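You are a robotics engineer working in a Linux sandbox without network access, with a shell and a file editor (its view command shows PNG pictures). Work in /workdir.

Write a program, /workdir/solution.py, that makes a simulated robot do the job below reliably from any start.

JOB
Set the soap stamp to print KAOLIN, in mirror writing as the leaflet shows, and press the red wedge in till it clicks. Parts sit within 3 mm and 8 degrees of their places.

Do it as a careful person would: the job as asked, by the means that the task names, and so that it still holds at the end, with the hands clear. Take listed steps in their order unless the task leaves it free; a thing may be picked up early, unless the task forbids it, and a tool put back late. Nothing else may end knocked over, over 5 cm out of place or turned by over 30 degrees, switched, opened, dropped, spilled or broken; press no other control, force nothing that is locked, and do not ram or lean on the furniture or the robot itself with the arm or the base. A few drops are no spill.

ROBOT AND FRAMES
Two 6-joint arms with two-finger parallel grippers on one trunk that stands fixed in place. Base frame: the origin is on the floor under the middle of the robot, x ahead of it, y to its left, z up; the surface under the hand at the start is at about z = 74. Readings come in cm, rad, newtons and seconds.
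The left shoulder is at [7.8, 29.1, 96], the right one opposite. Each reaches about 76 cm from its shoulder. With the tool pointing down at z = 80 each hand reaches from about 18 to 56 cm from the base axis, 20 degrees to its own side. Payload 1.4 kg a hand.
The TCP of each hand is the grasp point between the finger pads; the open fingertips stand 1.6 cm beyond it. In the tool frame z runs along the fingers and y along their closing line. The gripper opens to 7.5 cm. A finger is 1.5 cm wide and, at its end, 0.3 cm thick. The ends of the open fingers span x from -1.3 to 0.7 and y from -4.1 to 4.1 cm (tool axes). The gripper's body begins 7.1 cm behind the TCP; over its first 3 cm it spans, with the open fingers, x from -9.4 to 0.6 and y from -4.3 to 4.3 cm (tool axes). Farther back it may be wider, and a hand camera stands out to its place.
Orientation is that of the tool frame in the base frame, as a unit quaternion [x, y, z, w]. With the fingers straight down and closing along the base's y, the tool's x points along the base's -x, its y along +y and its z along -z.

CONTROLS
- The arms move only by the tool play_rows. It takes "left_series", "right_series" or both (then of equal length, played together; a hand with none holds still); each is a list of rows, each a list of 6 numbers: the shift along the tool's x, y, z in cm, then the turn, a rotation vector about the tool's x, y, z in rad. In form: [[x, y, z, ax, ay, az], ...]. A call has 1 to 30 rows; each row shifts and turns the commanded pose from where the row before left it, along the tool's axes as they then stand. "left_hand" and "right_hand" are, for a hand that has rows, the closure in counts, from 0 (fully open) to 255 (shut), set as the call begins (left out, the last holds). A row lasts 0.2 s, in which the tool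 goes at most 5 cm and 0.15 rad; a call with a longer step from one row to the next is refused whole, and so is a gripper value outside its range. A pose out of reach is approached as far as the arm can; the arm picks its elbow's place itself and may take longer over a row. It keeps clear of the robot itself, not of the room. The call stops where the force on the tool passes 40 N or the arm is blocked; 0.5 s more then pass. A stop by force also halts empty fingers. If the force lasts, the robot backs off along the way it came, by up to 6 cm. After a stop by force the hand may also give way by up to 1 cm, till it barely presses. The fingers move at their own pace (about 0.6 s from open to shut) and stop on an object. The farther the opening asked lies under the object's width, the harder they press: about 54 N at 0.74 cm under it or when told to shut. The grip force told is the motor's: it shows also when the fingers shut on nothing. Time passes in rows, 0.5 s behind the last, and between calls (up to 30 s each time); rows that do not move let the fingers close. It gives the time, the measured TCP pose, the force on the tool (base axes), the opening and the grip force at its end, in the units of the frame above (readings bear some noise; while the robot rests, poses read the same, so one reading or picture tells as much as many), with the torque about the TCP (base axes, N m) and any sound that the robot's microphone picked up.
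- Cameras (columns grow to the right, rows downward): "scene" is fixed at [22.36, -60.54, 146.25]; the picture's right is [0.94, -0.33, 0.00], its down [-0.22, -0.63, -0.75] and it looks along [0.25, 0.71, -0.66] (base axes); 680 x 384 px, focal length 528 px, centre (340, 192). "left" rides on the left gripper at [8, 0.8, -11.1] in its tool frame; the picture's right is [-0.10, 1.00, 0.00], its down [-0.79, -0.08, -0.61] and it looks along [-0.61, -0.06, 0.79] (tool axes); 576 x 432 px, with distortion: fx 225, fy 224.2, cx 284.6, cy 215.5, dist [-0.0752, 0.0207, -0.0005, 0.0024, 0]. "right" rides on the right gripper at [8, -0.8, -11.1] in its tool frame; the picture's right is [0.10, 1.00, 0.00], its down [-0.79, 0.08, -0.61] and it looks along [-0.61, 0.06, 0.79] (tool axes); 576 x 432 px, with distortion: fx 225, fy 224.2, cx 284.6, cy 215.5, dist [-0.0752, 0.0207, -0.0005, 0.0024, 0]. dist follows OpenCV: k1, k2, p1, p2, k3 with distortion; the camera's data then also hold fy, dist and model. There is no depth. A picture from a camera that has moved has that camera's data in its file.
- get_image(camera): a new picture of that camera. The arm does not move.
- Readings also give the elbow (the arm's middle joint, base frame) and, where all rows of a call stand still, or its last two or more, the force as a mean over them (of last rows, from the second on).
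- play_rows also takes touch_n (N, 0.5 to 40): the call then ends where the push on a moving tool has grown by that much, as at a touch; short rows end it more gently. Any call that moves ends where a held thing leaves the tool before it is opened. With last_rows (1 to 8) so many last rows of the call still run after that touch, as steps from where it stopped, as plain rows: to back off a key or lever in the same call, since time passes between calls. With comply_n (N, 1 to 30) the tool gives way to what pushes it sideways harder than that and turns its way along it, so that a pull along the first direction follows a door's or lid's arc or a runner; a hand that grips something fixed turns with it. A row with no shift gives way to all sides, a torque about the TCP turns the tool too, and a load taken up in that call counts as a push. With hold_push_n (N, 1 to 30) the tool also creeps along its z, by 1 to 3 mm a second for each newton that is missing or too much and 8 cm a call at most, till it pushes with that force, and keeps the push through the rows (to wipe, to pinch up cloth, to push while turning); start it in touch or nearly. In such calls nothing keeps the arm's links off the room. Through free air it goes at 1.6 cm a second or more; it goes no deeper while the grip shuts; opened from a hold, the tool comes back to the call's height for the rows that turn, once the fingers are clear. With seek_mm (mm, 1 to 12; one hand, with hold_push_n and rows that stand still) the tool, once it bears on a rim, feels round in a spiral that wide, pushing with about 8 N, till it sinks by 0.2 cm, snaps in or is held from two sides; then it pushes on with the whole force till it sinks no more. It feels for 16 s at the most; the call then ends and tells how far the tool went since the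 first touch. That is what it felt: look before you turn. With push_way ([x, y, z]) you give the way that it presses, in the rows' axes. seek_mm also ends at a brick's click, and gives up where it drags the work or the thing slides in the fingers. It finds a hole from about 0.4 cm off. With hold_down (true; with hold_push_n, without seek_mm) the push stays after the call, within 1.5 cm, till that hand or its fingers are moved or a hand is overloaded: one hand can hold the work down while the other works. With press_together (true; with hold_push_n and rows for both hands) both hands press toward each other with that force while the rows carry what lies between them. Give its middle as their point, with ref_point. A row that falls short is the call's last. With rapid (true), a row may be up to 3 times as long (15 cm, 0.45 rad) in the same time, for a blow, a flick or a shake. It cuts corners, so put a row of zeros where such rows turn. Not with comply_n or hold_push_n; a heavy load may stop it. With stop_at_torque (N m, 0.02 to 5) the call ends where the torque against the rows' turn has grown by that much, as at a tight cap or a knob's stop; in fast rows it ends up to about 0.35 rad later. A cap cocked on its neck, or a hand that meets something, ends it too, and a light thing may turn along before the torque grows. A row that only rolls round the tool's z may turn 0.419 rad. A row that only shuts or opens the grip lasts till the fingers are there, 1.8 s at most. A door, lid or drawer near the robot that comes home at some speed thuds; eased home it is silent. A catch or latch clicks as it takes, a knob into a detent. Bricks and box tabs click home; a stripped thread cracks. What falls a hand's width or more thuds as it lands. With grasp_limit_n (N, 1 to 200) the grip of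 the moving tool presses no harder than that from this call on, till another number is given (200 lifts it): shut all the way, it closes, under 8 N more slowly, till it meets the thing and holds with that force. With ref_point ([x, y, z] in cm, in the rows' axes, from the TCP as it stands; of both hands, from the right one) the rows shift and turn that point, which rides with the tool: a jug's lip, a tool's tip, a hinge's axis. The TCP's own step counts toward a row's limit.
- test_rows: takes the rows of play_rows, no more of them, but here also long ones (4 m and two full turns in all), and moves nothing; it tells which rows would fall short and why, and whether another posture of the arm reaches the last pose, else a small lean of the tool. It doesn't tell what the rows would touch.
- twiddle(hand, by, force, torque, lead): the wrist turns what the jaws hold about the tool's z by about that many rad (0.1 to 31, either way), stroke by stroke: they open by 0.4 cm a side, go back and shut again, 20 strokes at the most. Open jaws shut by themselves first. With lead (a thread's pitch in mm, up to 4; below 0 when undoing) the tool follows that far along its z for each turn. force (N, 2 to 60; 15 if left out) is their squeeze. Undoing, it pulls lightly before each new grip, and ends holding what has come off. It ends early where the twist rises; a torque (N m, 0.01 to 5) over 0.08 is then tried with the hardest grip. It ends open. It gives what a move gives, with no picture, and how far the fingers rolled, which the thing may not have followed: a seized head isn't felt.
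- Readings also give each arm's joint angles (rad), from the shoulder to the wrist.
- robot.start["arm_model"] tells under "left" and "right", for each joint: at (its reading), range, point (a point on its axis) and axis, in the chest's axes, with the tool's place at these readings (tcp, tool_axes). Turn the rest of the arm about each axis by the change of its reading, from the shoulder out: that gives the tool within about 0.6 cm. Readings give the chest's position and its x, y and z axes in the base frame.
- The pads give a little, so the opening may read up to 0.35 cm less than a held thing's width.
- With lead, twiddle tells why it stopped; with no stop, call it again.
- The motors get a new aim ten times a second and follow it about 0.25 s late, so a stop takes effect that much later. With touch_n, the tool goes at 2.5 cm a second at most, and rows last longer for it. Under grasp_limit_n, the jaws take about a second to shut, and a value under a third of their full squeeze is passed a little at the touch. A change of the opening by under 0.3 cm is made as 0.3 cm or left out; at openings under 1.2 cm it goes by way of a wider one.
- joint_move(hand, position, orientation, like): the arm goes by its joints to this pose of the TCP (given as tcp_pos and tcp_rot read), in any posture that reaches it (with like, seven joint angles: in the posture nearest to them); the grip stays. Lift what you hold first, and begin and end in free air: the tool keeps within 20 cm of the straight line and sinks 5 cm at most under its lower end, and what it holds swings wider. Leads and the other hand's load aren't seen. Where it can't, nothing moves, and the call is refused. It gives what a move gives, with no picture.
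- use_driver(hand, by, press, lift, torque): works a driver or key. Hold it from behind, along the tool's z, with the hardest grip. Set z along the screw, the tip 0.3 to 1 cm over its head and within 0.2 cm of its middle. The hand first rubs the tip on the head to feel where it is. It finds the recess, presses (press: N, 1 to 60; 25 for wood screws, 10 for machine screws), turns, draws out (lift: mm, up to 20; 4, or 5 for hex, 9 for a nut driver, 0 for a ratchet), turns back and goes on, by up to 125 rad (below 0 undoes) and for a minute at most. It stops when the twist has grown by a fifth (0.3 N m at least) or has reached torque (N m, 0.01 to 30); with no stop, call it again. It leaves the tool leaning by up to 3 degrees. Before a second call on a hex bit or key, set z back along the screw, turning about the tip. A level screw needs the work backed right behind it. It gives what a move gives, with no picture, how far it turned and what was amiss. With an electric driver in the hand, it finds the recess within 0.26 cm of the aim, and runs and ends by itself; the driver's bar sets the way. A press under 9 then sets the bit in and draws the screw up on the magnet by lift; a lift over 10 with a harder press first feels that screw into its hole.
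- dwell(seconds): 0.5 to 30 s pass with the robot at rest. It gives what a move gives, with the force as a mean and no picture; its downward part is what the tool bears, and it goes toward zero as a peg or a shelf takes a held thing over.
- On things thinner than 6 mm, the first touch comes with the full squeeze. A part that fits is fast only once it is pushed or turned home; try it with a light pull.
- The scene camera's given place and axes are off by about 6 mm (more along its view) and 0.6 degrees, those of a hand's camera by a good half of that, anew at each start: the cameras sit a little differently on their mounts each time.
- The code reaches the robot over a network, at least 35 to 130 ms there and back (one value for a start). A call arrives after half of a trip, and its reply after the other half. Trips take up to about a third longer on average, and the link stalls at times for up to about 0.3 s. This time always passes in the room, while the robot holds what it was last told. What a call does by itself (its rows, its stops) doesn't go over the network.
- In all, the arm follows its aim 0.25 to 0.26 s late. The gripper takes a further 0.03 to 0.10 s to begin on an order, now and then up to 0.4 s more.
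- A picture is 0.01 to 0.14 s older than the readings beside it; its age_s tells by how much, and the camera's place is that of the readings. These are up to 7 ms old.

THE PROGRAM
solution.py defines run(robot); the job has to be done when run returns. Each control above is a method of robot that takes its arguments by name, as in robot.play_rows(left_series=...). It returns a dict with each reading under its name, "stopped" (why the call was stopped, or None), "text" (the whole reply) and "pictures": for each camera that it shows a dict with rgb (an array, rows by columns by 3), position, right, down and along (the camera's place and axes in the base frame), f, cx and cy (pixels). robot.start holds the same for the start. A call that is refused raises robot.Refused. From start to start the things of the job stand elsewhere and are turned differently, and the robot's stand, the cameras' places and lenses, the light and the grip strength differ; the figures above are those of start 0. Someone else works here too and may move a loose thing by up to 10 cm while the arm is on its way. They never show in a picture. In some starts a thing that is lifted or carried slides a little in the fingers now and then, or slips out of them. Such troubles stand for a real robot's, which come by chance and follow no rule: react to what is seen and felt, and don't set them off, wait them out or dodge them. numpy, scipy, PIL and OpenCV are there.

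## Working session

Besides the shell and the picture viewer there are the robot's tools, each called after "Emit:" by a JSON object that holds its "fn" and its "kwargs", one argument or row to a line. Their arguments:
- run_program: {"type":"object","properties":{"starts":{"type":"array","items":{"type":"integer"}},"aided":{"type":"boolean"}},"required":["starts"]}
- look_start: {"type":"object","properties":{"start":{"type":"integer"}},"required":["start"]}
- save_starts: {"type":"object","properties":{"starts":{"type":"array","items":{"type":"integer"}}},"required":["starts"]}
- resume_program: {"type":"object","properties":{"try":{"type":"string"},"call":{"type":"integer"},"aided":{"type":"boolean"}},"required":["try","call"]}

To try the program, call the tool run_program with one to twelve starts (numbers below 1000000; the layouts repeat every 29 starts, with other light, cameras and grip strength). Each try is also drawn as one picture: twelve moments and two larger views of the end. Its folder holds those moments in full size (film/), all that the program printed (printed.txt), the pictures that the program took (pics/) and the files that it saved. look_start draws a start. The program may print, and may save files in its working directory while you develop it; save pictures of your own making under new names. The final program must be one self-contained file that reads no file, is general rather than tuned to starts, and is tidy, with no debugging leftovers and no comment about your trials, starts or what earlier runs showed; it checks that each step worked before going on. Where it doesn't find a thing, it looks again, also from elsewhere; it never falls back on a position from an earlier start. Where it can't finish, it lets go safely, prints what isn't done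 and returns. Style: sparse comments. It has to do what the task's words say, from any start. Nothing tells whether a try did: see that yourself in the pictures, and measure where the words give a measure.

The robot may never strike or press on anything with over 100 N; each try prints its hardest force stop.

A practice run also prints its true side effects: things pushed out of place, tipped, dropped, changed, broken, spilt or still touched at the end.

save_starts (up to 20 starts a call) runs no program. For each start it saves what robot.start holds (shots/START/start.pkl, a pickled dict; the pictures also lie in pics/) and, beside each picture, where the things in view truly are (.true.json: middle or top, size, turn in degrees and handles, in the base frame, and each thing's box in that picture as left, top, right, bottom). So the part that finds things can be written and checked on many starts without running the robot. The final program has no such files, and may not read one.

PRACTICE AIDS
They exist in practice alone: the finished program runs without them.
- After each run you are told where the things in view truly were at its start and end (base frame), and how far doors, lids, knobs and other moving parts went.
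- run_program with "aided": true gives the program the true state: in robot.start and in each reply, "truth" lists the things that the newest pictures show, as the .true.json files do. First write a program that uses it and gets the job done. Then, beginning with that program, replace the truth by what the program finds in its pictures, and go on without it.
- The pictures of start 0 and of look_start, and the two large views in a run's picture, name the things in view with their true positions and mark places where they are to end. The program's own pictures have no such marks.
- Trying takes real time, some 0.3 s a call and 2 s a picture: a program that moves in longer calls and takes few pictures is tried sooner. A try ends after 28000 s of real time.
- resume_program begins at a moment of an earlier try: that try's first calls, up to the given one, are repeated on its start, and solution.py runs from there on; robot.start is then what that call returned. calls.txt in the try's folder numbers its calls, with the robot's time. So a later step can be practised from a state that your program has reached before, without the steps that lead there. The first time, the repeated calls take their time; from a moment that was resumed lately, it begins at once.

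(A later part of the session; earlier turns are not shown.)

```bash
cd /workdir && cat src/p2_vision.py
```

```text
# ---------------------------------------------------------------- pictures

class View:
    """A hand camera's picture, its colours divided by the table's."""

    def __init__(self, picture, blur=0.6):
        self.blur = blur
        self.focal = np.array([picture["f"], picture.get("fy", picture["f"])])
        self.centre = np.array([picture["cx"], picture["cy"]])
        self.dist = np.array(picture.get("dist", np.zeros(5)), float)
        self.read_pose = pose(picture["position"],
                              np.array([picture["right"], picture["down"], picture["along"]]).T)
        rgb = picture["rgb"].astype(np.float32) + 2
        self.shape = rgb.shape[:2]
        r, g, b = rgb[:self.shape[0] // 2:3, ::3].reshape(-1, 3).T
        woody = (r > g) & (r < 1.4 * g) & (b < 0.92 * g) & (b > 0.55 * g) & (g > 45)
        if woody.sum() < 50:
            woody[:] = True
        tint = np.array([np.median((r / g)[woody]), 1, np.median((b / g)[woody])])
        self.image = rgb / (tint * np.median(g[woody])).astype(np.float32)
        r, g, b = self.image.transpose(2, 0, 1)
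        self.glare = np.clip((rgb[..., 1] - 215) / 35, 0, 1)
        self.yellow = g - b
        self.brassy = (g - b) / (g + 0.05)
        self.ruddy = (r - g) / (r + 0.05)
        self.hidden = np.zeros(self.shape, np.uint8)

    def project(self, points):
        depth = np.maximum(points[..., 2], 0.05)
        x, y = np.clip(points[..., 0] / depth, -3, 3), np.clip(points[..., 1] / depth, -3, 3)
        k1, k2, p1, p2, k3 = self.dist
        r = x * x + y * y
        s = 1 + r * (k1 + r * (k2 + r * k3))
        return np.stack([x * s + 2 * p1 * x * y + p2 * (r + 2 * x * x),
                         y * s + p1 * (r + 2 * y * y) + 2 * p2 * x * y], -1) * self.focal + self.centre

    def ray(self, pixel):
        K = np.array([[self.focal[0], 0, self.centre[0]], [0, self.focal[1], self.centre[1]], [0, 0, 1]])
        return np.r_[cv2.undistortPoints(np.array([[pixel]], float), K, self.dist).ravel(), 1]

    def sample(self, pixels, image=None, outside=0.0):
        pixels = pixels.astype(np.float32)
        return cv2.remap(self.image if image is None else image, pixels[..., 0], pixels[..., 1],
                         cv2.INTER_LINEAR, borderValue=(outside,) * 4)

    def plane(self, M, xs, ys):
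        """The pixels of a grid in the xy plane of M."""
        x, y = np.meshgrid(xs, ys)
        return self.project(apply(M, np.stack([x, y, 0 * x], -1)))

    def steep(self, M, xs, ys, least):
        """Which points of that grid the camera looks down on by more than this angle."""
        x, y = np.meshgrid(xs, ys)
        camera = inv(M)[:3, 3]
        return np.arctan2(camera[2], np.hypot(x - camera[0], y - camera[1])) > least

    def cover(self, mask, points, grow=0):
        hull = cv2.convexHull(np.round(np.clip(self.project(points), -2000, 2000)).astype(np.int32))
        cv2.fillConvexPoly(mask, hull, 1)
        if grow:
            cv2.polylines(mask, [hull], True, 1, 2 * grow)
        return mask

    def free(self, pixels, mask=None):
        u, v = np.round(pixels[..., 0]).astype(int), np.round(pixels[..., 1]).astype(int)
        inside = (u > 2) & (v > 2) & (u < self.shape[1] - 3) & (v < self.shape[0] - 3)
        mask = self.hidden if mask is None else mask
        return inside & (mask[v * inside, u * inside] == 0)


@dataclass
class Fit:
    pose: np.ndarray
    cost: float
    information: np.ndarray = None
    offset: np.ndarray = None
    total: float = 0.0


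def solve_step(J, r, prior, moved):
    information, gradient = J.T @ J, J.T @ r
    return np.linalg.solve(information + prior, gradient - prior @ moved), information, gradient


def settle_fit(M, cost, information, gradient, total=0.0):
    information = information + 1e-2 * np.eye(6)
    return Fit(M, cost, information, np.linalg.solve(information, gradient), total)


# ---------------------------------------------------------------- edges in a picture

def line_marks(a, b, inward, spacing):
    """Rows of (point, direction, inward) along a straight edge."""
    a, b = np.array(a, float), np.array(b, float)
    count = max(1, round(norm(b - a) / spacing))
    return [(a + (b - a) * (k + 0.5) / count, (b - a) / norm(b - a), inward) for k in range(count)]


def edge_offsets(view, coarse, fine, pixels, normals, reach):
    """Where along each normal the picture rises, and by how much."""
    def profiles(image, s):
        grid, along = pixels[:, None] + s[..., None] * normals[:, None], (normals[:, ::-1] * (1, -1))[:, None]
        return sum(view.sample(grid + k * along, image) for k in (-1, 0, 1)) / 3

    s = np.arange(-reach, reach + 0.1, 0.5)[None]
    rise = profiles(coarse, s + 1) - profiles(coarse, s - 1)
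    k = (rise * np.exp(-0.5 * (s / reach) ** 2)).argmax(1)
    offsets = s[0, k]
    for _ in range(3):
        window = profiles(fine, offsets[:, None] + np.arange(-2, 2.1, 0.5))
        share = np.clip((window - window[:, :1]) / np.maximum(window[:, -1:] - window[:, :1], 1e-3), 0, 1)
        offsets = offsets + 2.25 - 0.5 * share.sum(1)
    return offsets, rise[np.arange(len(k)), k]


def fit_edges(view, M, marks_for, coarse, fine, prior, reaches, mask):
    """Fits edges that rise inward; the cost is the share of the visible ones that are missing."""
    start = M
    for reach in reaches:
        points, directions, inward = marks_for(inv(M)[:3, 3]).transpose(1, 0, 2)
        pixels = view.project(apply(M, points))
        normals = (view.project(apply(M, points + 0.01 * directions)) - pixels)[:, ::-1] * (1, -1)
        normals *= np.sign(((view.project(apply(M, points + 0.01 * inward)) - pixels) * normals).sum(1))[:, None]
        normals /= norm(normals, axis=1, keepdims=True) + 1e-9
        shown = np.all([view.free(pixels + k * normals, mask) for k in (-2, 0, 2)], 0)
        if shown.sum() < 12:
            return Fit(M, 1.0, total=shown.sum())
        points, pixels, normals = points[shown], pixels[shown], normals[shown]
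        offsets, rise = edge_offsets(view, coarse, fine, pixels, normals, reach)
        J = jacobian(lambda x: (view.project(apply(M @ step(x), points)) * normals).sum(1), np.zeros(6))
        x = np.zeros(6)
        for spread in (reach, reach / 2, reach / 4):
            weight = (rise > 0.12) / (1 + ((offsets - J @ x) / spread) ** 2) / (0.3 * reach)
            x, information, gradient = solve_step(J * weight[:, None], offsets * weight, prior,
                                                  step_between(start, M))
        cost = 1 - np.mean((rise > 0.12) & (abs(offsets - J @ x) < 0.8))
        M, gradient = M @ step(x), gradient - information @ x
    return settle_fit(M, cost, information, gradient, shown.sum())


def holder_marks(camera):
    marks = []
    for axis, sign in product((0, 1), (-1, 1)):
        out, across = np.eye(3)[axis] * sign, np.eye(3)[1 - axis] * (FRAME_HALF[1 - axis] - 0.15)
        wall_shown = camera @ out > FRAME_HALF[axis]
        if axis == 1 or sign < 0 or camera @ out > FRAME_HALF[axis] + 3:
            middle = out * FRAME_HALF[axis] + UP * (FRAME_FOOT if wall_shown else RIM)
            marks += line_marks(middle - across, middle + across, UP if wall_shown else -out, 0.25)
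    if camera[0] > FRAME_HALF[0] + 3:
        marks += line_marks((STRIPE[1], -1.4, RIM), (STRIPE[1], 1.4, RIM), (1, 0, 0), 0.25)
    marks += line_marks((STRIPE[0], -1.4, RIM), (STRIPE[0], 1.4, RIM), (-1, 0, 0), 0.35)
    return np.array(marks)


def fit_holder(view, M, prior, mask):
    """The red patch in the channel passes for the stripe, so the fit is also tried that far to either side."""
    coarse = np.minimum(np.maximum(view.brassy, 1.2 * view.yellow), 0.45)
    coarse, fine = (np.maximum(image, 0.45 * view.glare) for image in (coarse, view.yellow))
    best, *shifted = (fit_edges(view, M @ pose((k * (STRIPE[0] - PATCH[0]), 0, 0)), holder_marks, coarse, fine, prior,
                                (8, 4, 2, 2), mask) for k in (0, 1, -1))
    for fit in shifted:
        if fit.cost < min(best.cost - 0.06, 0.15) and fit.total * (1 - fit.cost) > best.total * (1 - best.cost) + 3:
            best = fit
    return best


def finger_marks(opening):
    marks = []
    for side in (-1, 1):
        tip, middle = finger_pieces(opening, side)[:2]
        marks += line_marks(tip[0], tip[2], (0, 0, -1), 0.3) * 3
        marks += line_marks(tip[1], tip[5], (1, 0, 0), 0.25)
        for piece in (tip, middle):
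            marks += line_marks(piece[2], piece[6], (0, -side, 0), 0.25)
    return np.array(marks)


def fit_fingers(view, M, opening):
    """The tool's pose in the camera, from the outline of the open fingers."""
    dark = -cv2.cvtColor(view.image, cv2.COLOR_RGB2GRAY)
    marks = finger_marks(opening)
    prior = np.diag(np.repeat([0.5, 0.003], 3) ** -2.0)
    return fit_edges(view, M, lambda camera: marks, -np.sqrt(-dark), dark, prior, (10, 6, 3, 2, 2),
                     np.zeros_like(view.hidden))


def red_end_shown(view, M):
    pixels = view.plane(M @ pose((0, 0, RIM)), np.linspace(PATCH[0], STRIPE[1], 13), np.linspace(-1.2, 1.2, 7))
    red = (view.sample(pixels, view.ruddy) > 0.33) & (view.sample(pixels, view.brassy) < 0.25)
    return np.mean((red & view.free(pixels)).any(1)) > 0.5


HOLDER_GRID = 0.4


@lru_cache(None)
def holder_templates():
    axis = np.arange(-18, 19) * HOLDER_GRID
    gx, gy = np.meshgrid(axis, axis)
    templates = []
    for angle in deg(np.arange(0, 360, 6)):
        x, y = gx * np.cos(angle) + gy * np.sin(angle), gy * np.cos(angle) - gx * np.sin(angle)
        beyond = np.maximum(abs(x) - FRAME_HALF[0], abs(y) - FRAME_HALF[1])
        brass = np.clip(-beyond / HOLDER_GRID + 0.5, 0, 1) - ((beyond > 0.4) & (beyond < 1.4))
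        red = (x > PATCH[0]) & (beyond < 0)
        templates.append((angle, (brass * (1 - red)).astype(np.float32), red.astype(np.float32)))
    return templates


def holder_guess(view, M, half):
    """The likeliest pose of the holder on the table within half of M, and how well it matches."""
    xs, ys = (np.arange(-h - 7.2, h + 7.3, HOLDER_GRID) for h in half)
    pixels = view.plane(M @ pose((0, 0, RIM - 0.3)), xs, ys)
    shown = view.free(pixels) & view.steep(M, xs, ys, deg(30))
    red = (np.clip(view.sample(pixels, view.ruddy) / 0.2 - 1.5, 0, 1) * shown
           * (view.sample(pixels, view.brassy) < 0.2)).astype(np.float32)
    brass = (np.clip(view.sample(pixels, view.brassy) / 0.15 - 1.2, 0, 1) * shown).astype(np.float32)
    best = (-1, M)
    for angle, brass_shape, red_shape in holder_templates():
        score = (cv2.matchTemplate(brass, brass_shape, cv2.TM_CCORR)
                 + 2 * np.minimum(cv2.matchTemplate(red, red_shape, cv2.TM_CCORR), 20)) / 240
        _, top, _, (column, row) = cv2.minMaxLoc(score)
        if top > best[0]:
            best = (top, M @ pose((xs[column + 18], ys[row + 18], 0)) @ spin(angle))
    return best[1], best[0]


# ---------------------------------------------------------------- blocks in a picture

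TEXEL, BLURS, COLOUR_BLUR = 0.03, np.arange(0.35, 1, 0.05), 0.8
LUMA = np.float32([0.299, 0.587, 0.114])
TINTS = {"face": (0.23, 0.24, 0.27), "letter": (1.18, 1.28, 1.37), "flank": (0.56, 0.59, 0.58),
         "ochre": (0.7, 0.56, 0.26), "red": (0.69, 0.255, 0.28)}
COLOUR_AXES = np.array([[0.35, 0.35, 0.35], [0.9, -0.9, 0], [0.35, 0.35, -0.7]], np.float32).T


@lru_cache(None)
def glyph_texture(name):
    x, y = np.meshgrid(np.arange(-25, 26) * TEXEL, np.arange(-35, 36) * TEXEL)
    return np.clip(0.5 - glyph_distance(name, x, y) / (1.5 * TEXEL), 0, 1).astype(np.float32)


class Patch:
    """Compares the picture round one block with a drawing of that block."""

    def __init__(self, view, name, M, margin, mask, setting=TABLE):
        self.view, self.setting = view, setting
        pixels = view.project(apply(M, outline(name)))
        self.low = np.maximum(np.floor(pixels.min(0)).astype(int) - margin, 0)
        high = np.minimum(np.ceil(pixels.max(0)).astype(int) + margin + 1, view.shape[::-1])
        self.window = np.s_[self.low[1]:high[1], self.low[0]:high[0]]
        self.image = view.image[self.window]
        self.open = (mask[self.window] == 0).astype(np.float32)
        self.size = self.image.shape[1::-1]
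        self.u, self.v = (np.arange(n, dtype=np.float32) for n in self.size)

    def polygon(self, corners):
        edge = np.roll(corners, -1, 0) - corners
        edge /= norm(edge, axis=1, keepdims=True) + 1e-6
        e, c = edge[:, :, None, None], corners[:, :, None, None]
        depth = (self.u - c[:, 0]) * e[:, 1] - (self.v[:, None] - c[:, 1]) * e[:, 0]
        inside = np.clip(depth + 0.5, 0, 1)
        return np.maximum(inside[0] + inside[2] - 1, 0) * np.maximum(inside[1] + inside[3] - 1, 0)

    def glyph(self, name, M, z):
        corners = box_corners((25 * TEXEL, 35 * TEXEL), z, z)[:4]
        pixels = (self.view.project(apply(M, corners)) - self.low) * 3 + 1
        H = cv2.getPerspectiveTransform(np.float32([(0, 0), (50, 0), (50, 70), (0, 70)]), np.float32(pixels))
        return cv2.warpPerspective(glyph_texture(name), H, (3 * self.size[0], 3 * self.size[1]))

    def layers(self, name, M, blur=None):
        """How much of each pixel every face covers, then the letter's top and its flanks."""
        corners, faces = solid(name)
        points = apply(M, corners)
        pixels = (self.view.project(points) - self.low).astype(np.float32)
        a, b, c = (points[faces[:, i]] for i in range(3))
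        shown = (np.cross(b - a, c - b) * a).sum(1) < 0
        out = np.zeros((*self.size[::-1], len(faces) + 2), np.float32)
        for k in np.flatnonzero(shown):
            out[..., k] = self.polygon(pixels[faces[k]])
        if name != WEDGE and shown[0]:
            top, middle, foot = (self.glyph(name, M, SIZE[name][2] / 2 - RELIEF * k) for k in (0, 0.5, 1))
            whole = cv2.resize(np.maximum(np.maximum(top, middle), foot), self.size, interpolation=cv2.INTER_AREA)
            out *= (1 - whole)[..., None]
            out[..., -2] = cv2.resize(top, self.size, interpolation=cv2.INTER_AREA)
            out[..., -1] = whole - out[..., -2]
        return cv2.GaussianBlur(out, (7, 7), blur or self.view.blur)

    def explain(self, name, layers, weight):
        """The backdrop and the colours that fit these layers best."""
        body = layers.sum(2)
        around = (body < 0.02).astype(np.float32) + 1e-6
        near, far = (cv2.GaussianBlur(np.dstack([self.image * around[..., None], around]), (0, 0), s)
                     for s in (1.5, 5))
        mix = near + 0.02 * far
        backdrop = mix[..., :3] / mix[..., 3:]
        n = layers.shape[2]
        tints = ["red"] * n if name == WEDGE else ["face"] + ["ochre"] * (n - 3) + ["letter", "flank"]
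        usual = np.array([TINTS[t] for t in tints], np.float32)
        A = layers.reshape(-1, n) * weight.reshape(-1, 1)
        b = (self.image - backdrop * (1 - body)[..., None]).reshape(-1, 3) * weight.reshape(-1, 1)
        guess = A @ usual
        usual = usual * np.clip((guess * b).sum() / ((guess * guess).sum() + 1e-6), 0.2, 2)
        hold = 1.0 + 0.004 * body.sum()
        colours = np.linalg.solve(A.T @ A + hold * np.eye(n), A.T @ b + hold * usual).astype(np.float32)
        return backdrop, colours, usual

    @staticmethod
    def paint(layers, backdrop, colours):
        image = layers @ colours + backdrop * (1 - layers.sum(2, keepdims=True))
        grey = (image @ LUMA)[..., None]
        return grey + cv2.GaussianBlur(image - grey, (5, 5), COLOUR_BLUR)

    def best_blur(self, name, M):
        def total(blur):
            layers = self.layers(name, M, blur)
            error = (self.image - self.paint(layers, *self.explain(name, layers, self.open)[:2])) @ COLOUR_AXES
            return (self.open * np.log1p((error ** 2).sum(2) / 0.1 ** 2)).sum()

        return min(BLURS, key=total)

    def fit(self, name, M, prior, rounds=7):
        start, weight = M, self.open
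        pixel = norm(M[:3, 3]) / self.view.focal[0]
        nudges = np.array([0.2, 0.2, 0.2, 0.15, 0.15, 0.15]) * pixel
        for k in range(rounds):
            layers = self.layers(name, M)
            backdrop, colours, usual = self.explain(name, layers, weight)
            drawn = self.paint(layers, backdrop, colours)
            level = float(usual[0, 0] / TINTS["red" if name == WEDGE else "face"][0])
            error = (self.image - drawn) @ COLOUR_AXES / level
            square = (error ** 2).sum(2)
            weight = self.open / np.sqrt(1 + square / (0.3 if k < 2 else 0.12) ** 2)
            J = np.stack([(self.paint(self.layers(name, M @ step(h * e)), backdrop, colours) - drawn)
                          @ COLOUR_AXES / (h * level) for h, e in zip(nudges, np.eye(6))], -1)
            scale = weight[..., None] / 0.15
            x, information, gradient = solve_step((J * scale[..., None]).reshape(-1, 6).astype(float),
                                                  (error * scale).ravel(), prior, step_between(start, M))
            size = max(norm(x[:3]), norm(x[3:])) / pixel
            if k == rounds - 1 or (size < 0.1 and k > 1):
                break
            M = M @ step(x * min(1, 3 / size))
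        total = (self.open * np.log1p(square / 0.1 ** 2)).sum()
        cost = self.misfit(name, M, layers, self.paint(layers, backdrop, usual), square) if level > 0.25 else 1.0
        return settle_fit(M, cost, information, gradient, total)

    def misfit(self, name, M, layers, expected, square):
        """Under 0.15 where the drawing is right, over 0.2 where it is wrong or mostly hidden."""
        body = layers.sum(2)
        corners = self.view.project(apply(M, outline(name))).astype(np.float32)
        if (body * self.open).sum() < 0.5 * cv2.contourArea(cv2.convexHull(corners)) + 10:
            return 1.0
        seen = cv2.dilate(body, np.ones((3, 3))) * self.open
        error = np.sqrt(np.average(np.minimum(square, 0.3), weights=seen))
        brassy = self.view.brassy[self.window]
        if name == WEDGE:
            red = (self.view.ruddy[self.window] > 0.35) & (brassy < 0.25)
            sheen = (brassy < -0.1) & (self.image[..., 1] < 0.6) & (self.setting == HAND)
            ring = cv2.dilate(body, np.ones((9, 9))) * (1 - cv2.dilate(body, np.ones((3, 3)))) * self.open
            unlike = 1 - np.average(red | sheen, weights=seen * body ** 4)
            unlike += (self.setting == TABLE) * (red * ring).sum() / (ring.sum() + 1)
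        else:
            face = layers[..., [0, -2, -1]].sum(2)
            side, top = (body - face) ** 8 * self.open, face ** 4 * self.open
            unlike = (side * (brassy < 0.2)).sum() / (side.sum() + 5)
            if self.setting != HAND and (face * self.open).sum() > 0.1 * body.sum():
                (a, b), (_, c) = np.cov(self.image[..., 2].ravel(), expected[..., 2].ravel(), aweights=top.ravel()) + 1e-6
                unlike += 1 - b / np.sqrt(a * c) * min(1, abs(b) / c / 0.6)
                unlike += 1.5 * max(np.average(brassy > 0.25, weights=top) - 0.3, 0)
        return float(np.hypot(error * (0.7 if self.setting == HAND else 1), 0.6 * unlike))


LETTER_GRID, LETTER_TURNS = 0.1, deg(np.arange(0, 360, 6))


@lru_cache(None)
def letter_templates():
    axis = np.arange(-11, 12) * LETTER_GRID
    gx, gy = np.meshgrid(axis, axis)
    keys, shapes, masks = [], [], []
    for name, angle in product(STROKES, LETTER_TURNS):
        if name in SYMMETRIC and angle >= np.pi:
            continue
        x, y = gx * np.cos(angle) + gy * np.sin(angle), gy * np.cos(angle) - gx * np.sin(angle)
        mask = ((abs(x) < SIZE[name][0] / 2 - 0.05) & (abs(y) < 0.93)).ravel().astype(float)
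        shape = np.clip(0.5 - glyph_distance(name, x, y) / 0.24, 0, 1).ravel()
        shape = (shape - shape @ mask / mask.sum()) * mask
        keys.append((name, angle))
        shapes.append(shape / norm(shape))
        masks.append(mask)
    return keys, np.array(shapes, np.float32), np.array(masks, np.float32)


def letter_guesses(view, M, reach=9, most=6, names=STROKES):
    """Likely (name, pose) of a letter block standing near M, a level frame at a block's middle."""
    keys, shapes, masks = letter_templates()
    axis = np.arange(-11 - reach, 12 + reach) * LETTER_GRID
    top = view.sample(view.plane(M @ pose((0, 0, 1.17)), axis, axis), outside=1.0)[..., 2]
    windows = np.lib.stride_tricks.sliding_window_view(np.ascontiguousarray(top), (23, 23)).reshape(-1, 529)
    count = masks.sum(1)
    spread = np.maximum(windows ** 2 @ masks.T - (windows @ masks.T) ** 2 / count, 0)
    score = windows @ shapes.T / np.sqrt(spread + 0.01 * count)
    best, guesses = score.max(0), []
    for k in np.argsort(-best) if best.max() > 0.55 else []:
        name, angle = keys[k]
        if best[k] < best.max() - 0.3 or len(guesses) == most:
            break
        period = np.pi if name in SYMMETRIC else 2 * np.pi
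        if name in names and all(name != n or abs(wrap(angle - a, period)) > 0.8 for n, a, _ in guesses):
            row, column = divmod(score[:, k].argmax(), 2 * reach + 1)
            shift = ((column - reach) * LETTER_GRID, (row - reach) * LETTER_GRID, 0)
            guesses.append((name, angle, M @ pose(shift) @ spin(angle)))
    return [(name, guess) for name, _, guess in guesses]


def letter_in_row(view, name, M):
    """Where the letter's top shows best in the channel near M, and how well from 0 to 1."""
    grid, half = 0.05, round(SIZE[name][0] * 10) - 1
    xs, ys = np.arange(-half - 9, half + 25) * grid, np.arange(-24, 25) * grid
    top = M @ pose((0, 0, SIZE[name][2] / 2 - 0.05))
    image = view.sample(view.plane(top, xs, ys))[..., 2]
    x, y = np.meshgrid(np.arange(-half, half + 1) * grid, np.arange(-18, 19) * grid)
    shape = np.clip(0.5 - glyph_distance(name, x, y) / 0.24, 0, 1).astype(np.float32)
    _, score, _, (column, row) = cv2.minMaxLoc(cv2.matchTemplate(image, shape, cv2.TM_CCOEFF_NORMED))
    return M @ pose((xs[column + half], ys[row + 18], 0)), score


def block_spots(view, M, half, mask):
    """Level frames, at the height of M, on the small things that stand out from the table."""
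    grid = 0.25
    xs, ys = (np.arange(-h - 3, h + 3.1, grid) for h in half)
    pixels = view.plane(M, xs, ys)
    blue = np.ascontiguousarray(view.image[..., 2])
    table = cv2.morphologyEx(cv2.blur(blue, (7, 7)), cv2.MORPH_CLOSE, np.ones((61, 61)))
    dark = np.clip((0.72 - blue / np.minimum(table, 1.1)) / 0.2, 0, 1)
    shown = (view.free(pixels, mask) & view.steep(M, xs, ys, deg(32))).astype(np.float32)
    dark = view.sample(pixels, dark) * shown
    radius = np.hypot(*np.mgrid[-13:14, -13:14]) * grid
    kernels = [k.astype(np.float32) / k.sum() for k in (radius < 1.1, (radius > 2.3) & (radius < 3.2))]
    middle, ring = (cv2.filter2D(dark, -1, k) / (cv2.filter2D(shown, -1, k) + 0.02) for k in kernels)
    score = cv2.GaussianBlur(middle - ring, (0, 0), 1.5) * (cv2.filter2D(shown, -1, kernels[0]) > 0.9)
    rows, columns = np.nonzero((score > 0.3) & (score == cv2.dilate(score, np.ones((11, 11)))))
    return [M @ pose((xs[c], ys[r], 0)) for r, c in zip(rows, columns)]


def coloured(view, M):
    """Whether there is more than a shadow at M."""
    axis = np.linspace(-1, 1, 11)
    pixels = view.plane(M, axis, axis)
    return np.mean((abs(view.sample(pixels, view.brassy) - 0.06) > 0.18) | (view.sample(pixels, view.ruddy) > 0.3)) > 0.3


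def wedge_guesses(view, M, reach=1.6):
    axis = np.arange(-reach, reach, 0.1)
    pixels = view.plane(M, axis, axis)
    rows, columns = np.nonzero((view.sample(pixels, view.ruddy) > 0.4) & (view.sample(pixels, view.brassy) < 0.25))
    if len(rows) < 120:
        return []
    middle = M @ pose((axis[columns].mean(), axis[rows].mean(), 0))
    return [(WEDGE, middle @ spin(angle)) for angle in deg(np.arange(0, 180, 30))]


class Silhouette:
    """The pixels round M that have the colour of the part's plain faces."""

    def __init__(self, view, name, M, mask):
        self.view, self.name = view, name
        radius = int(3.2 * view.focal[0] / M[2, 3])
        self.low = np.round(view.project(M[:3, 3])).astype(int) - radius
        grid = np.stack(np.meshgrid(*(low + np.arange(2 * radius + 1) for low in self.low)), -1)
        brassy, ruddy = view.sample(grid, view.brassy), view.sample(grid, view.ruddy)
        coloured = (ruddy > 0.3) & (brassy < 0.25) if name == WEDGE else (brassy > 0.24) & (ruddy < 0.4)
        self.open = view.free(grid, mask).astype(np.float32)
        self.shape = coloured * self.open
        self.area = self.shape.sum() * (M[2, 3] / view.focal[0]) ** 2

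    def match(self, M):
        """M moved across the view to where it fits best, and the overlap there from 0 to 1."""
        corners, faces = solid(self.name)
        points = apply(M, corners)
        pixels = self.view.project(points)
        low = np.floor(pixels.min(0))
        drawn = np.zeros((np.ceil(pixels.max(0)) - low + 1).astype(int)[::-1] * 2, np.uint8)
        for a, b, c, d in faces[int(self.name != WEDGE):]:
            if np.cross(points[b] - points[a], points[c] - points[b]) @ points[a] < 0:
                cv2.fillConvexPoly(drawn, np.round((pixels[[a, b, c, d]] - low + 0.25) * 32).astype(np.int32), 1, shift=4)
        drawn = cv2.resize(drawn.astype(np.float32), None, fx=0.5, fy=0.5, interpolation=cv2.INTER_AREA)
        if np.any(np.greater(drawn.shape, self.shape.shape)):
            return M, 0.0
        both, shown = (cv2.matchTemplate(image, drawn, cv2.TM_CCORR) for image in (self.shape, self.open))
        _, overlap, _, place = cv2.minMaxLoc(both / (shown + self.shape.sum() - both + 1))
        ray = self.view.ray(self.view.project(M[:3, 3]) + self.low + place - low)
        return pose(ray * M[2, 3], M[:3, :3]), overlap


def identify(view, M, prior, mask, hints=()):
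    """The part that stands at M as (name, fit), or None where that isn't clear."""
    guesses = wedge_guesses(view, M @ pose((0, 0, -0.15))) or letter_guesses(view, M)
    if not guesses or view.free(view.project(apply(guesses[0][1], outline(WEDGE))), mask).sum() < 7:
        return None
    patch = Patch(view, *guesses[0], 7, mask)
    tried = []
    for name, guess in [*hints, *guesses]:
        tried.append((name, patch.fit(name, guess, prior, 5)))
        if len(tried) == 2 + len(hints) and name != WEDGE and min(fit.cost for _, fit in tried) > 0.4:
            return None
    tried.sort(key=lambda t: t[1].total)
    name, fit = tried[0]
    period = np.pi if name in SYMMETRIC else 2 * np.pi
    rivals = [f.total for n, f in tried if n != name or abs(wrap(heading(inv(fit.pose) @ f.pose), period)) > 0.4]
    if fit.cost > 0.2 or min(rivals, default=np.inf) < 1.06 * fit.total:
        return None
    return name, patch.fit(name, fit.pose, prior)
```

```bash
cd /workdir && awk 'length > 120 {print FILENAME":"FNR": "length}' src/*.py; cat dev/mk.sh; cat dev/ed.py; cat dev/sm.py; cat dev/dbg.py; cat dev/sab.py
```

```text
src/p2_vision.py:369: 122
src/p2_vision.py:452: 121
src/p2_vision.py:488: 122
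src/p3_world.py:470: 126
src/p3_world.py:480: 121
src/p4_plan.py:132: 127
src/p4_plan.py:221: 123
src/p4_plan.py:251: 121
src/p4_plan.py:282: 121
src/p4_plan.py:322: 123
src/p4_plan.py:336: 132
src/p4_plan.py:355: 124
src/p5_motion.py:55: 121
src/p5_motion.py:65: 122
src/p6_job.py:83: 123
#!/bin/bash
# usage: mk.sh extra-files...   builds solution.py from src + extras
cd /workdir; cat src/p*.py "$@" > solution.py
def sub(f,a,b,n=1):
    f='/workdir/src/'+[x for x in __import__('os').listdir('/workdir/src') if x.startswith(f)][0];s=open(f).read()
    assert s.count(a)>=1,('missing',f,a[:60]);assert n!=1 or s.count(a)==1,('many',a[:60]);open(f,'w').write(s.replace(a,b))
def between(f,a,b,new):
    f='/workdir/src/'+[x for x in __import__('os').listdir('/workdir/src') if x.startswith(f)][0];s=open(f).read()
    assert s.count(a)==1,('start',s.count(a),a);i=s.index(a);j=s.index(b,i+1) if b else len(s);open(f,'w').write(s[:i]+new+s[j:])
import sys,glob,re
for d in sorted(glob.glob('/workdir/runs/'+sys.argv[1]+'*'),key=lambda d:int(d.split('start')[1])):
    L=open(d+'/log.txt').read().split('\n');o=[];last=''
    for i,l in enumerate(L):
        if 'PLAN' in l:
            w=l.split();o.append('%s%s%s%s'%(w[2][0],'>' if 'straight' in l else '~' if 'up 1.0' in l else '^',re.search('(left|right)',l)[0][0],re.search(r'tilt (\S+)',l)[1]))
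        if 'FALLEN' in l:o.append('F'+l.split()[3][0])
        if 'left the tool' in l and 'TEXT' in l:o.append('[SLIP after '+L[i-1].split()[1]+' '+re.search(r'row \d+',l)[0]+']')
        elif 'PRINT' in l and 'left the tool' not in l:o.append('{%s:%s}'%(l.split()[0],l.split('PRINT')[1].replace('Setback: the ','').strip()[:34]))
        if ' press ' in l:o.append('P'+l.split()[2]+l.split()[3][0])
    print(d.split('start')[1],' '.join(o))


# ---- debugging harness
import pickle, time, traceback
np.set_printoptions(precision=2, suppress=True, linewidth=200)
LOGF = open('log.txt', 'w')
DBG = dict(truth={}, pics=[], n=0, t=0)
def L(*a):
    print('%5.0f' % DBG['t'], *a, file=LOGF, flush=True)
def short(n): return 'wedge' if 'wedge' in n else 'holder' if n == 'stamp holder' else n.split()[1].upper() if n.startswith('letter') else None
def wrapm(cls, name, before=None, after=None):
    f = getattr(cls, name)
    def g(self, *a, **k):
        if before: before(self, *a, **k)
        r = f(self, *a, **k)
        if after: after(self, r, *a, **k)
        return r
    setattr(cls, name, g)
class Spy:
    def __init__(s, r): s.r = r; s.start = r.start; s.Refused = r.Refused; s.note(r.start)
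    def note(s, o):
        DBG['t'] = o.get('time_s', DBG['t'])
        for t in o.get('truth') or []:
            if short(t['name']): DBG['truth'][short(t['name'])] = t
    def __getattr__(s, n):
        def f(**k):
            o = getattr(s.r, n)(**k); DBG['n'] += 1; s.note(o)
            DBG['F'] = max(DBG.get('F', 0), *[o.get(h + '_wrist_force', [0] * 3)[2] for h in HANDS])
            ex = [l for l in o.get('text', '').split('\n') if not l.startswith(('left_', 'right_', 'time', 'chest', 'truth')) and 'joints allow' not in l]
            if ex and n != 'get_image': L('  TEXT', DBG['n'], n, ex)
            return o
        return f
def trel(name):
    t, h = DBG['truth'].get(name), DBG['truth'].get(HOLDER)
    if not t or not h or name not in ORDER: return ''
    H = pose((*h['centre'][:2], 74)) @ spin(deg(h['yaw']))
    return 'TRUE %s yaw %.0f tilt %s' % (apply(inv(H), t['centre']) - slot(name)[:3, 3], (t['yaw'] - h['yaw'] + 90) % 180 - 90, t['tilt'])
def _snap(w, *a, **k):
    DBG['snap'] = dict(mean=w.belief.mean.copy(), cov=w.belief.covariance.astype(np.float64), index=dict(w.belief.index), parts={n: dict(vars(p)) for n, p in w.parts.items()},
        limbs={h: {k: (list(v) if k == 'blurs' else v) for k, v in vars(l).items() if k != 'belief'} for h, l in w.limbs.items()}, spots=list(w.spots), last=dict(w.last_place))
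def _obs(w, r, hand, picture, area=None, holder_wanted=False):
    k = len(DBG['pics']); limb = w.limbs[hand]
    exp = {n: w.expected(limb, n) for n in w.on(TABLE) + w.on(HOLDER) + w.on(hand) + [HOLDER] * (HOLDER in w.parts)}
    DBG['pics'].append(dict(hand=hand, pic={**picture, 'rgb': cv2.imencode('.png', picture['rgb'])[1]}, exp=exp, parents={n: p.parent for n, p in w.parts.items()}, opening=limb.opening, sense=limb.sense, area=area, wanted=holder_wanted, lens=limb.lens(), camera=limb.camera(), truth=dict(DBG['truth']), call=DBG['n'], snap=DBG['snap']))
    s = ''
    for n in w.on(hand):
        s += ' grip %s' % (w.belief[n] * [1, 1, 1, 57, 57, 57])[[0, 2, 4]]
        if HOLDER in r and n in ORDER:
            R = inv(w.place(HOLDER) @ slot(n)) @ w.place(n); R = flipped_like(n, R, np.eye(4))
            s += ' rel %s %s %s' % (R[:3, 3], np.degrees(turn_of(R)).round(), trel(n))
    L('  pic', k, hand[0], ''.join(sorted(n[0] for n in r)), ' '.join(DBG.pop('w', [])), s)
wrapm(World, 'observe', before=_snap, after=_obs)
def _w(w, r, limb, name, fit):
    if not r or name == HOLDER or w.parts[name].parent != TABLE or fit.cost > .15: DBG.setdefault('w', []).append('%s:%.2f%s' % (name[0], fit.cost, '' if r else '!'))
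wrapm(World, 'weigh', after=_w)
def _tr(w, r, limb, name, *a):
    L('  track', name, bool(r), ' '.join(DBG.pop('w', [])), *((w.belief[name][:3], trel(name)) if name in w.on(HOLDER) else ()))
wrapm(World, 'track', after=_tr)
wrapm(World, 'see_seated', after=lambda w, r, limb, name: L('  seated', name, bool(r), w.belief[name][:2], trel(name)))
def _err(a): return (forward(a.limb.base, a.limb.joints) - forward(a.limb.base, a.goal))[:3, 3]
wrapm(Arm, 'approach', after=lambda a, r, *x, **k: L('  approach', _err(a), 'bias', (a.bias * 1e3).round().astype(int)))
wrapm(Arm, 'line', after=lambda a, r, A, B, *x, **k: L('  line', (B - A)[:3, 3].round(1), 'err', _err(a), 'F', a.reply[a.hand + '_wrist_force']))
wrapm(Arm, 'squeeze', after=lambda a, r, *x: L('  squeeze', a.limb.opening, a.reply[a.hand + '_grasp_force']))
wrapm(Arm, 'press', after=lambda a, r, *x: L('  press', '%.0f' % DBG.get('F', 0), a.clicked, a.limb.tool()[:3, 3], a.reply[a.hand + '_wrist_force'], trel(WEDGE)))
def _mv(p, r, name):
    g = r[0]
    if g:
        T = p.world.place(name) @ g.tool
        L('PLAN', name, 'call', DBG['n'], 'straight' if r[1] else 'stage %s up %.1f>%.1f' % (g.goal[:2, 3], p.world.place(name)[2, 2], g.goal[2, 2]), g.hand, 'tilt %.0f' % np.degrees(np.arctan2(-T[2, 0], -T[2, 2])), 'merit %.1f' % g.merit, 'at', T[:2, 3], 'q', p.world.limbs[g.hand].joints_for(T))
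wrapm(Planner, 'next_move', after=_mv)
wrapm(Job, 'inspect', before=lambda j, xy, *a, **k: L(' inspect', xy, a))
def _fall(w, r, name, xy, sightings):
    t = DBG['truth'].get(name, {})
    L('  FALLEN', name, r, *((w.place(name)[:3, 3], 'z', w.place(name)[:3, 2], 'x', w.place(name)[:3, 0]) if r else ()), 'TRUE', t.get('centre'), t.get('yaw'), t.get('tilt'))
    DBG['pics'][-1]['fallen'] = (name, xy, len(sightings))
wrapm(World, 'see_fallen', after=_fall)
_print = print
def print(*a, **k):
    _print(*a, **k)
    if 'file' not in k: L('PRINT', *a)
_run = run
def run(robot):
    t = time.process_time()
    try:
        _run(Spy(robot))
    except Exception:
        print(traceback.format_exc()[-900:])
    pickle.dump(DBG['pics'], open('pics.pkl', 'wb'))
    print('calls', DBG['n'], 'pics', len(DBG['pics']), 'time', DBG['t'], 'cpu %.0f' % (time.process_time() - t))


# ---- practice only: drop each part once, to get fallen blocks to work on
_pick = Job.pick
_rng = np.random.default_rng(1)
def _drop(job, name, grip, done=set()):
    arm = _pick(job, name, grip)
    if name not in done:
        done.add(name)
        q = arm.goal + np.array([0, 0, 0, _rng.uniform(-.6, .1), _rng.uniform(-.6, .6), 0])
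        q[1] -= 0.05
        arm.drive([np.clip(q, JOINT_LOW + .1, JOINT_HIGH - .1)], 2)
        arm.open_to(5); job.robot.dwell(seconds=1); job.world.forget(name)
        raise Setback('SABOTAGE ' + name)
    return arm
Job.pick = _drop
```

```bash
cd /workdir && cat runs/049_start99/log.txt | cut -c1-200 | head -90
```

```text
  402   pic 0 l KLOTw  
  402   pic 1 r   
  402   pic 2 l IKOTw  
  402   pic 3 l IKOTw  
  402   pic 4 l AELNh h:0.02 
  402   pic 5 l AEIKLNTh h:0.00 K:0.16 
  402   pic 6 r   
  402   pic 7 r   
  402   pic 8 r AEINOh h:0.10 
  402   pic 9 r h h:0.21 
  402   pic 10 l AEh h:0.02! h:0.02 
  402   pic 11 l Nh h:0.01 
  402   pic 12 l AIN  
  402   pic 13 l AEIKh h:0.04 
  402   pic 14 l AEI  
  402   pic 15 l AEIh h:0.00 
  402   pic 16 l AEI  
  402   pic 17 l Ah h:0.19 
  402   pic 18 l ENh N:0.05 h:0.06  grip [-0.01 -0.02  1.46] rel [3.18 7.65 2.03] [71. 70. 67.] TRUE [ 1.06  0.04 -0.5 ] yaw -5 tilt 90
  402   pic 19 r h h:0.08 
  402   pic 20 r EOh h:0.11 
  402   pic 21 r h h:0.00 
  402   pic 22 r h h:0.09 
  402   pic 23 l h h:0.22 
  402   pic 24 r h h:0.08 
  402   pic 25 r Nh N:0.12 h:0.03  grip [-0.03 -0.04 -0.4 ] rel [14.14 -5.78  2.13] [-10.   6. -60.] TRUE [ 1.06  0.04 -0.5 ] yaw -5 tilt 90
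  402   pic 26 r Nh h:0.14 
  402   pic 27 r h h:0.00 
  423   pic 28 r h h:0.03 
  423   seated N False [0. 0.] TRUE [ 1.06  0.04 -0.5 ] yaw -5 tilt 90
  423  inspect [41.18  3.38] (24, None)
  431   approach [-0.2  -0.18 -0.36] bias [ -2   3 -17   9  -5  -3]
  431   pic 29 r Oh h:0.03 
  431   seated N False [0. 0.] TRUE [ 1.06  0.04 -0.5 ] yaw -5 tilt 90
  431  inspect [41.17  3.28] (24, 0)
  438   approach [-0.14  0.11  0.01] bias [-4 -1 -9 -1 -3 -5]
  438   pic 30 r Oh h:0.02 
  438   seated N False [0. 0.] TRUE [ 1.06  0.04 -0.5 ] yaw -5 tilt 90
  438  inspect [41.14  3.28] (24, 1.5)
  447   approach [ 0.08 -0.03 -0.05] bias [-4 -3 -6 -2 -7 -9]
  447   pic 31 r h h:0.11 
  447   seated N False [0. 0.] TRUE [ 1.06  0.04 -0.5 ] yaw -5 tilt 90
  447  inspect [41.13  3.29] (24, -1.5)
  460   approach [ 0.11  0.04 -0.37] bias [-3 -6 -3  8 -3 -3]
  460   pic 32 l h h:0.18 
  460   seated N False [0. 0.] TRUE [ 1.06  0.04 -0.5 ] yaw -5 tilt 90
  460 PRINT Setback: the N isn't in the channel
  460  inspect [41.81  7.24] (30,)
  467   approach [-0.08 -0.06 -0.12] bias [ -2 -12   2   3  -6  -4]
  467   pic 33 l AEIh h:0.01 
  467  inspect [47.  0.] (30,)
  475   approach [0.06 0.17 0.05] bias [ -4 -15   9  -5  -4  -6]
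  475   pic 34 l AEIh h:0.00 
  475  inspect [47. 16.] (30,)
  482   approach [-0.17  0.04 -0.15] bias [ -6 -10  -3   2 -10  -6]
  482   pic 35 l IKOTh h:0.02 
  482  inspect [32.  0.] (30,)
  492   approach [ 0.06 -0.14  0.09] bias [ -4 -11  -1   4  -5  -7]
  492   pic 36 l h h:0.13 
  492  inspect [32. 16.] (30,)
  501   approach [ 0.   -0.05 -0.18] bias [ -3 -14  -2   7  -7  -8]
  501   pic 37 l KOhw h:0.00 
  501  inspect [60.  0.] (30,)
  508   approach [-0.01  0.03  0.43] bias [-3 -9  2 -1 -2 -3]
  508   pic 38 l AEh h:0.12 
  508  inspect [60. 16.] (30,)
  515   approach [-0.08 -0.   -0.11] bias [-3 -9 -2  1 -5 -7]
  515   pic 39 l AEh h:0.25 
  515  inspect [47. 30.] (30,)
  521   approach [ 0.06 -0.04 -0.15] bias [ -1 -12  -2   4  -3  -4]
  521   pic 40 l IKOThw h:0.00 
  521  inspect [ 47. -16.] (30,)
  530   approach [0.02 0.2  0.21] bias [-3 -5 -9  5 -3 -8]
  530   pic 41 l   
  530  inspect [32. 30.] (30,)
  538   approach [ 0.13 -0.   -0.17] bias [ -4 -11  -8   9  -4  -6]
  538   pic 42 l Ohw h:0.02 
  538  inspect [ 32. -16.] (30,)
  546   approach [-0.11  0.03  0.16] bias [-4 -7 -8  7 -6 -5]
  546   pic 43 l h h:0.02 
  546  inspect [60. 30.] (30,)
  554   approach [ 0.08 -0.07  0.06] bias [-3 -7 -6  7 -9 -7]
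  554   pic 44 l ILT  
  554  inspect [ 60. -16.] (30,)
  566   approach [ 0.02 -0.05 -0.06] bias [ -3   1 -15   8  -6  -5]
  566   pic 45 r   
  576   approach [-0.05  0.12 -0.  ] bias [ -6   0 -13   8 -10  -8]
  576   pic 46 r h h:0.01 
  580   approach [-0.09 -0.01  0.05] bias [ -6   0 -12   5  -9  -9]
  580   pic 47 r h h:0.10 
```

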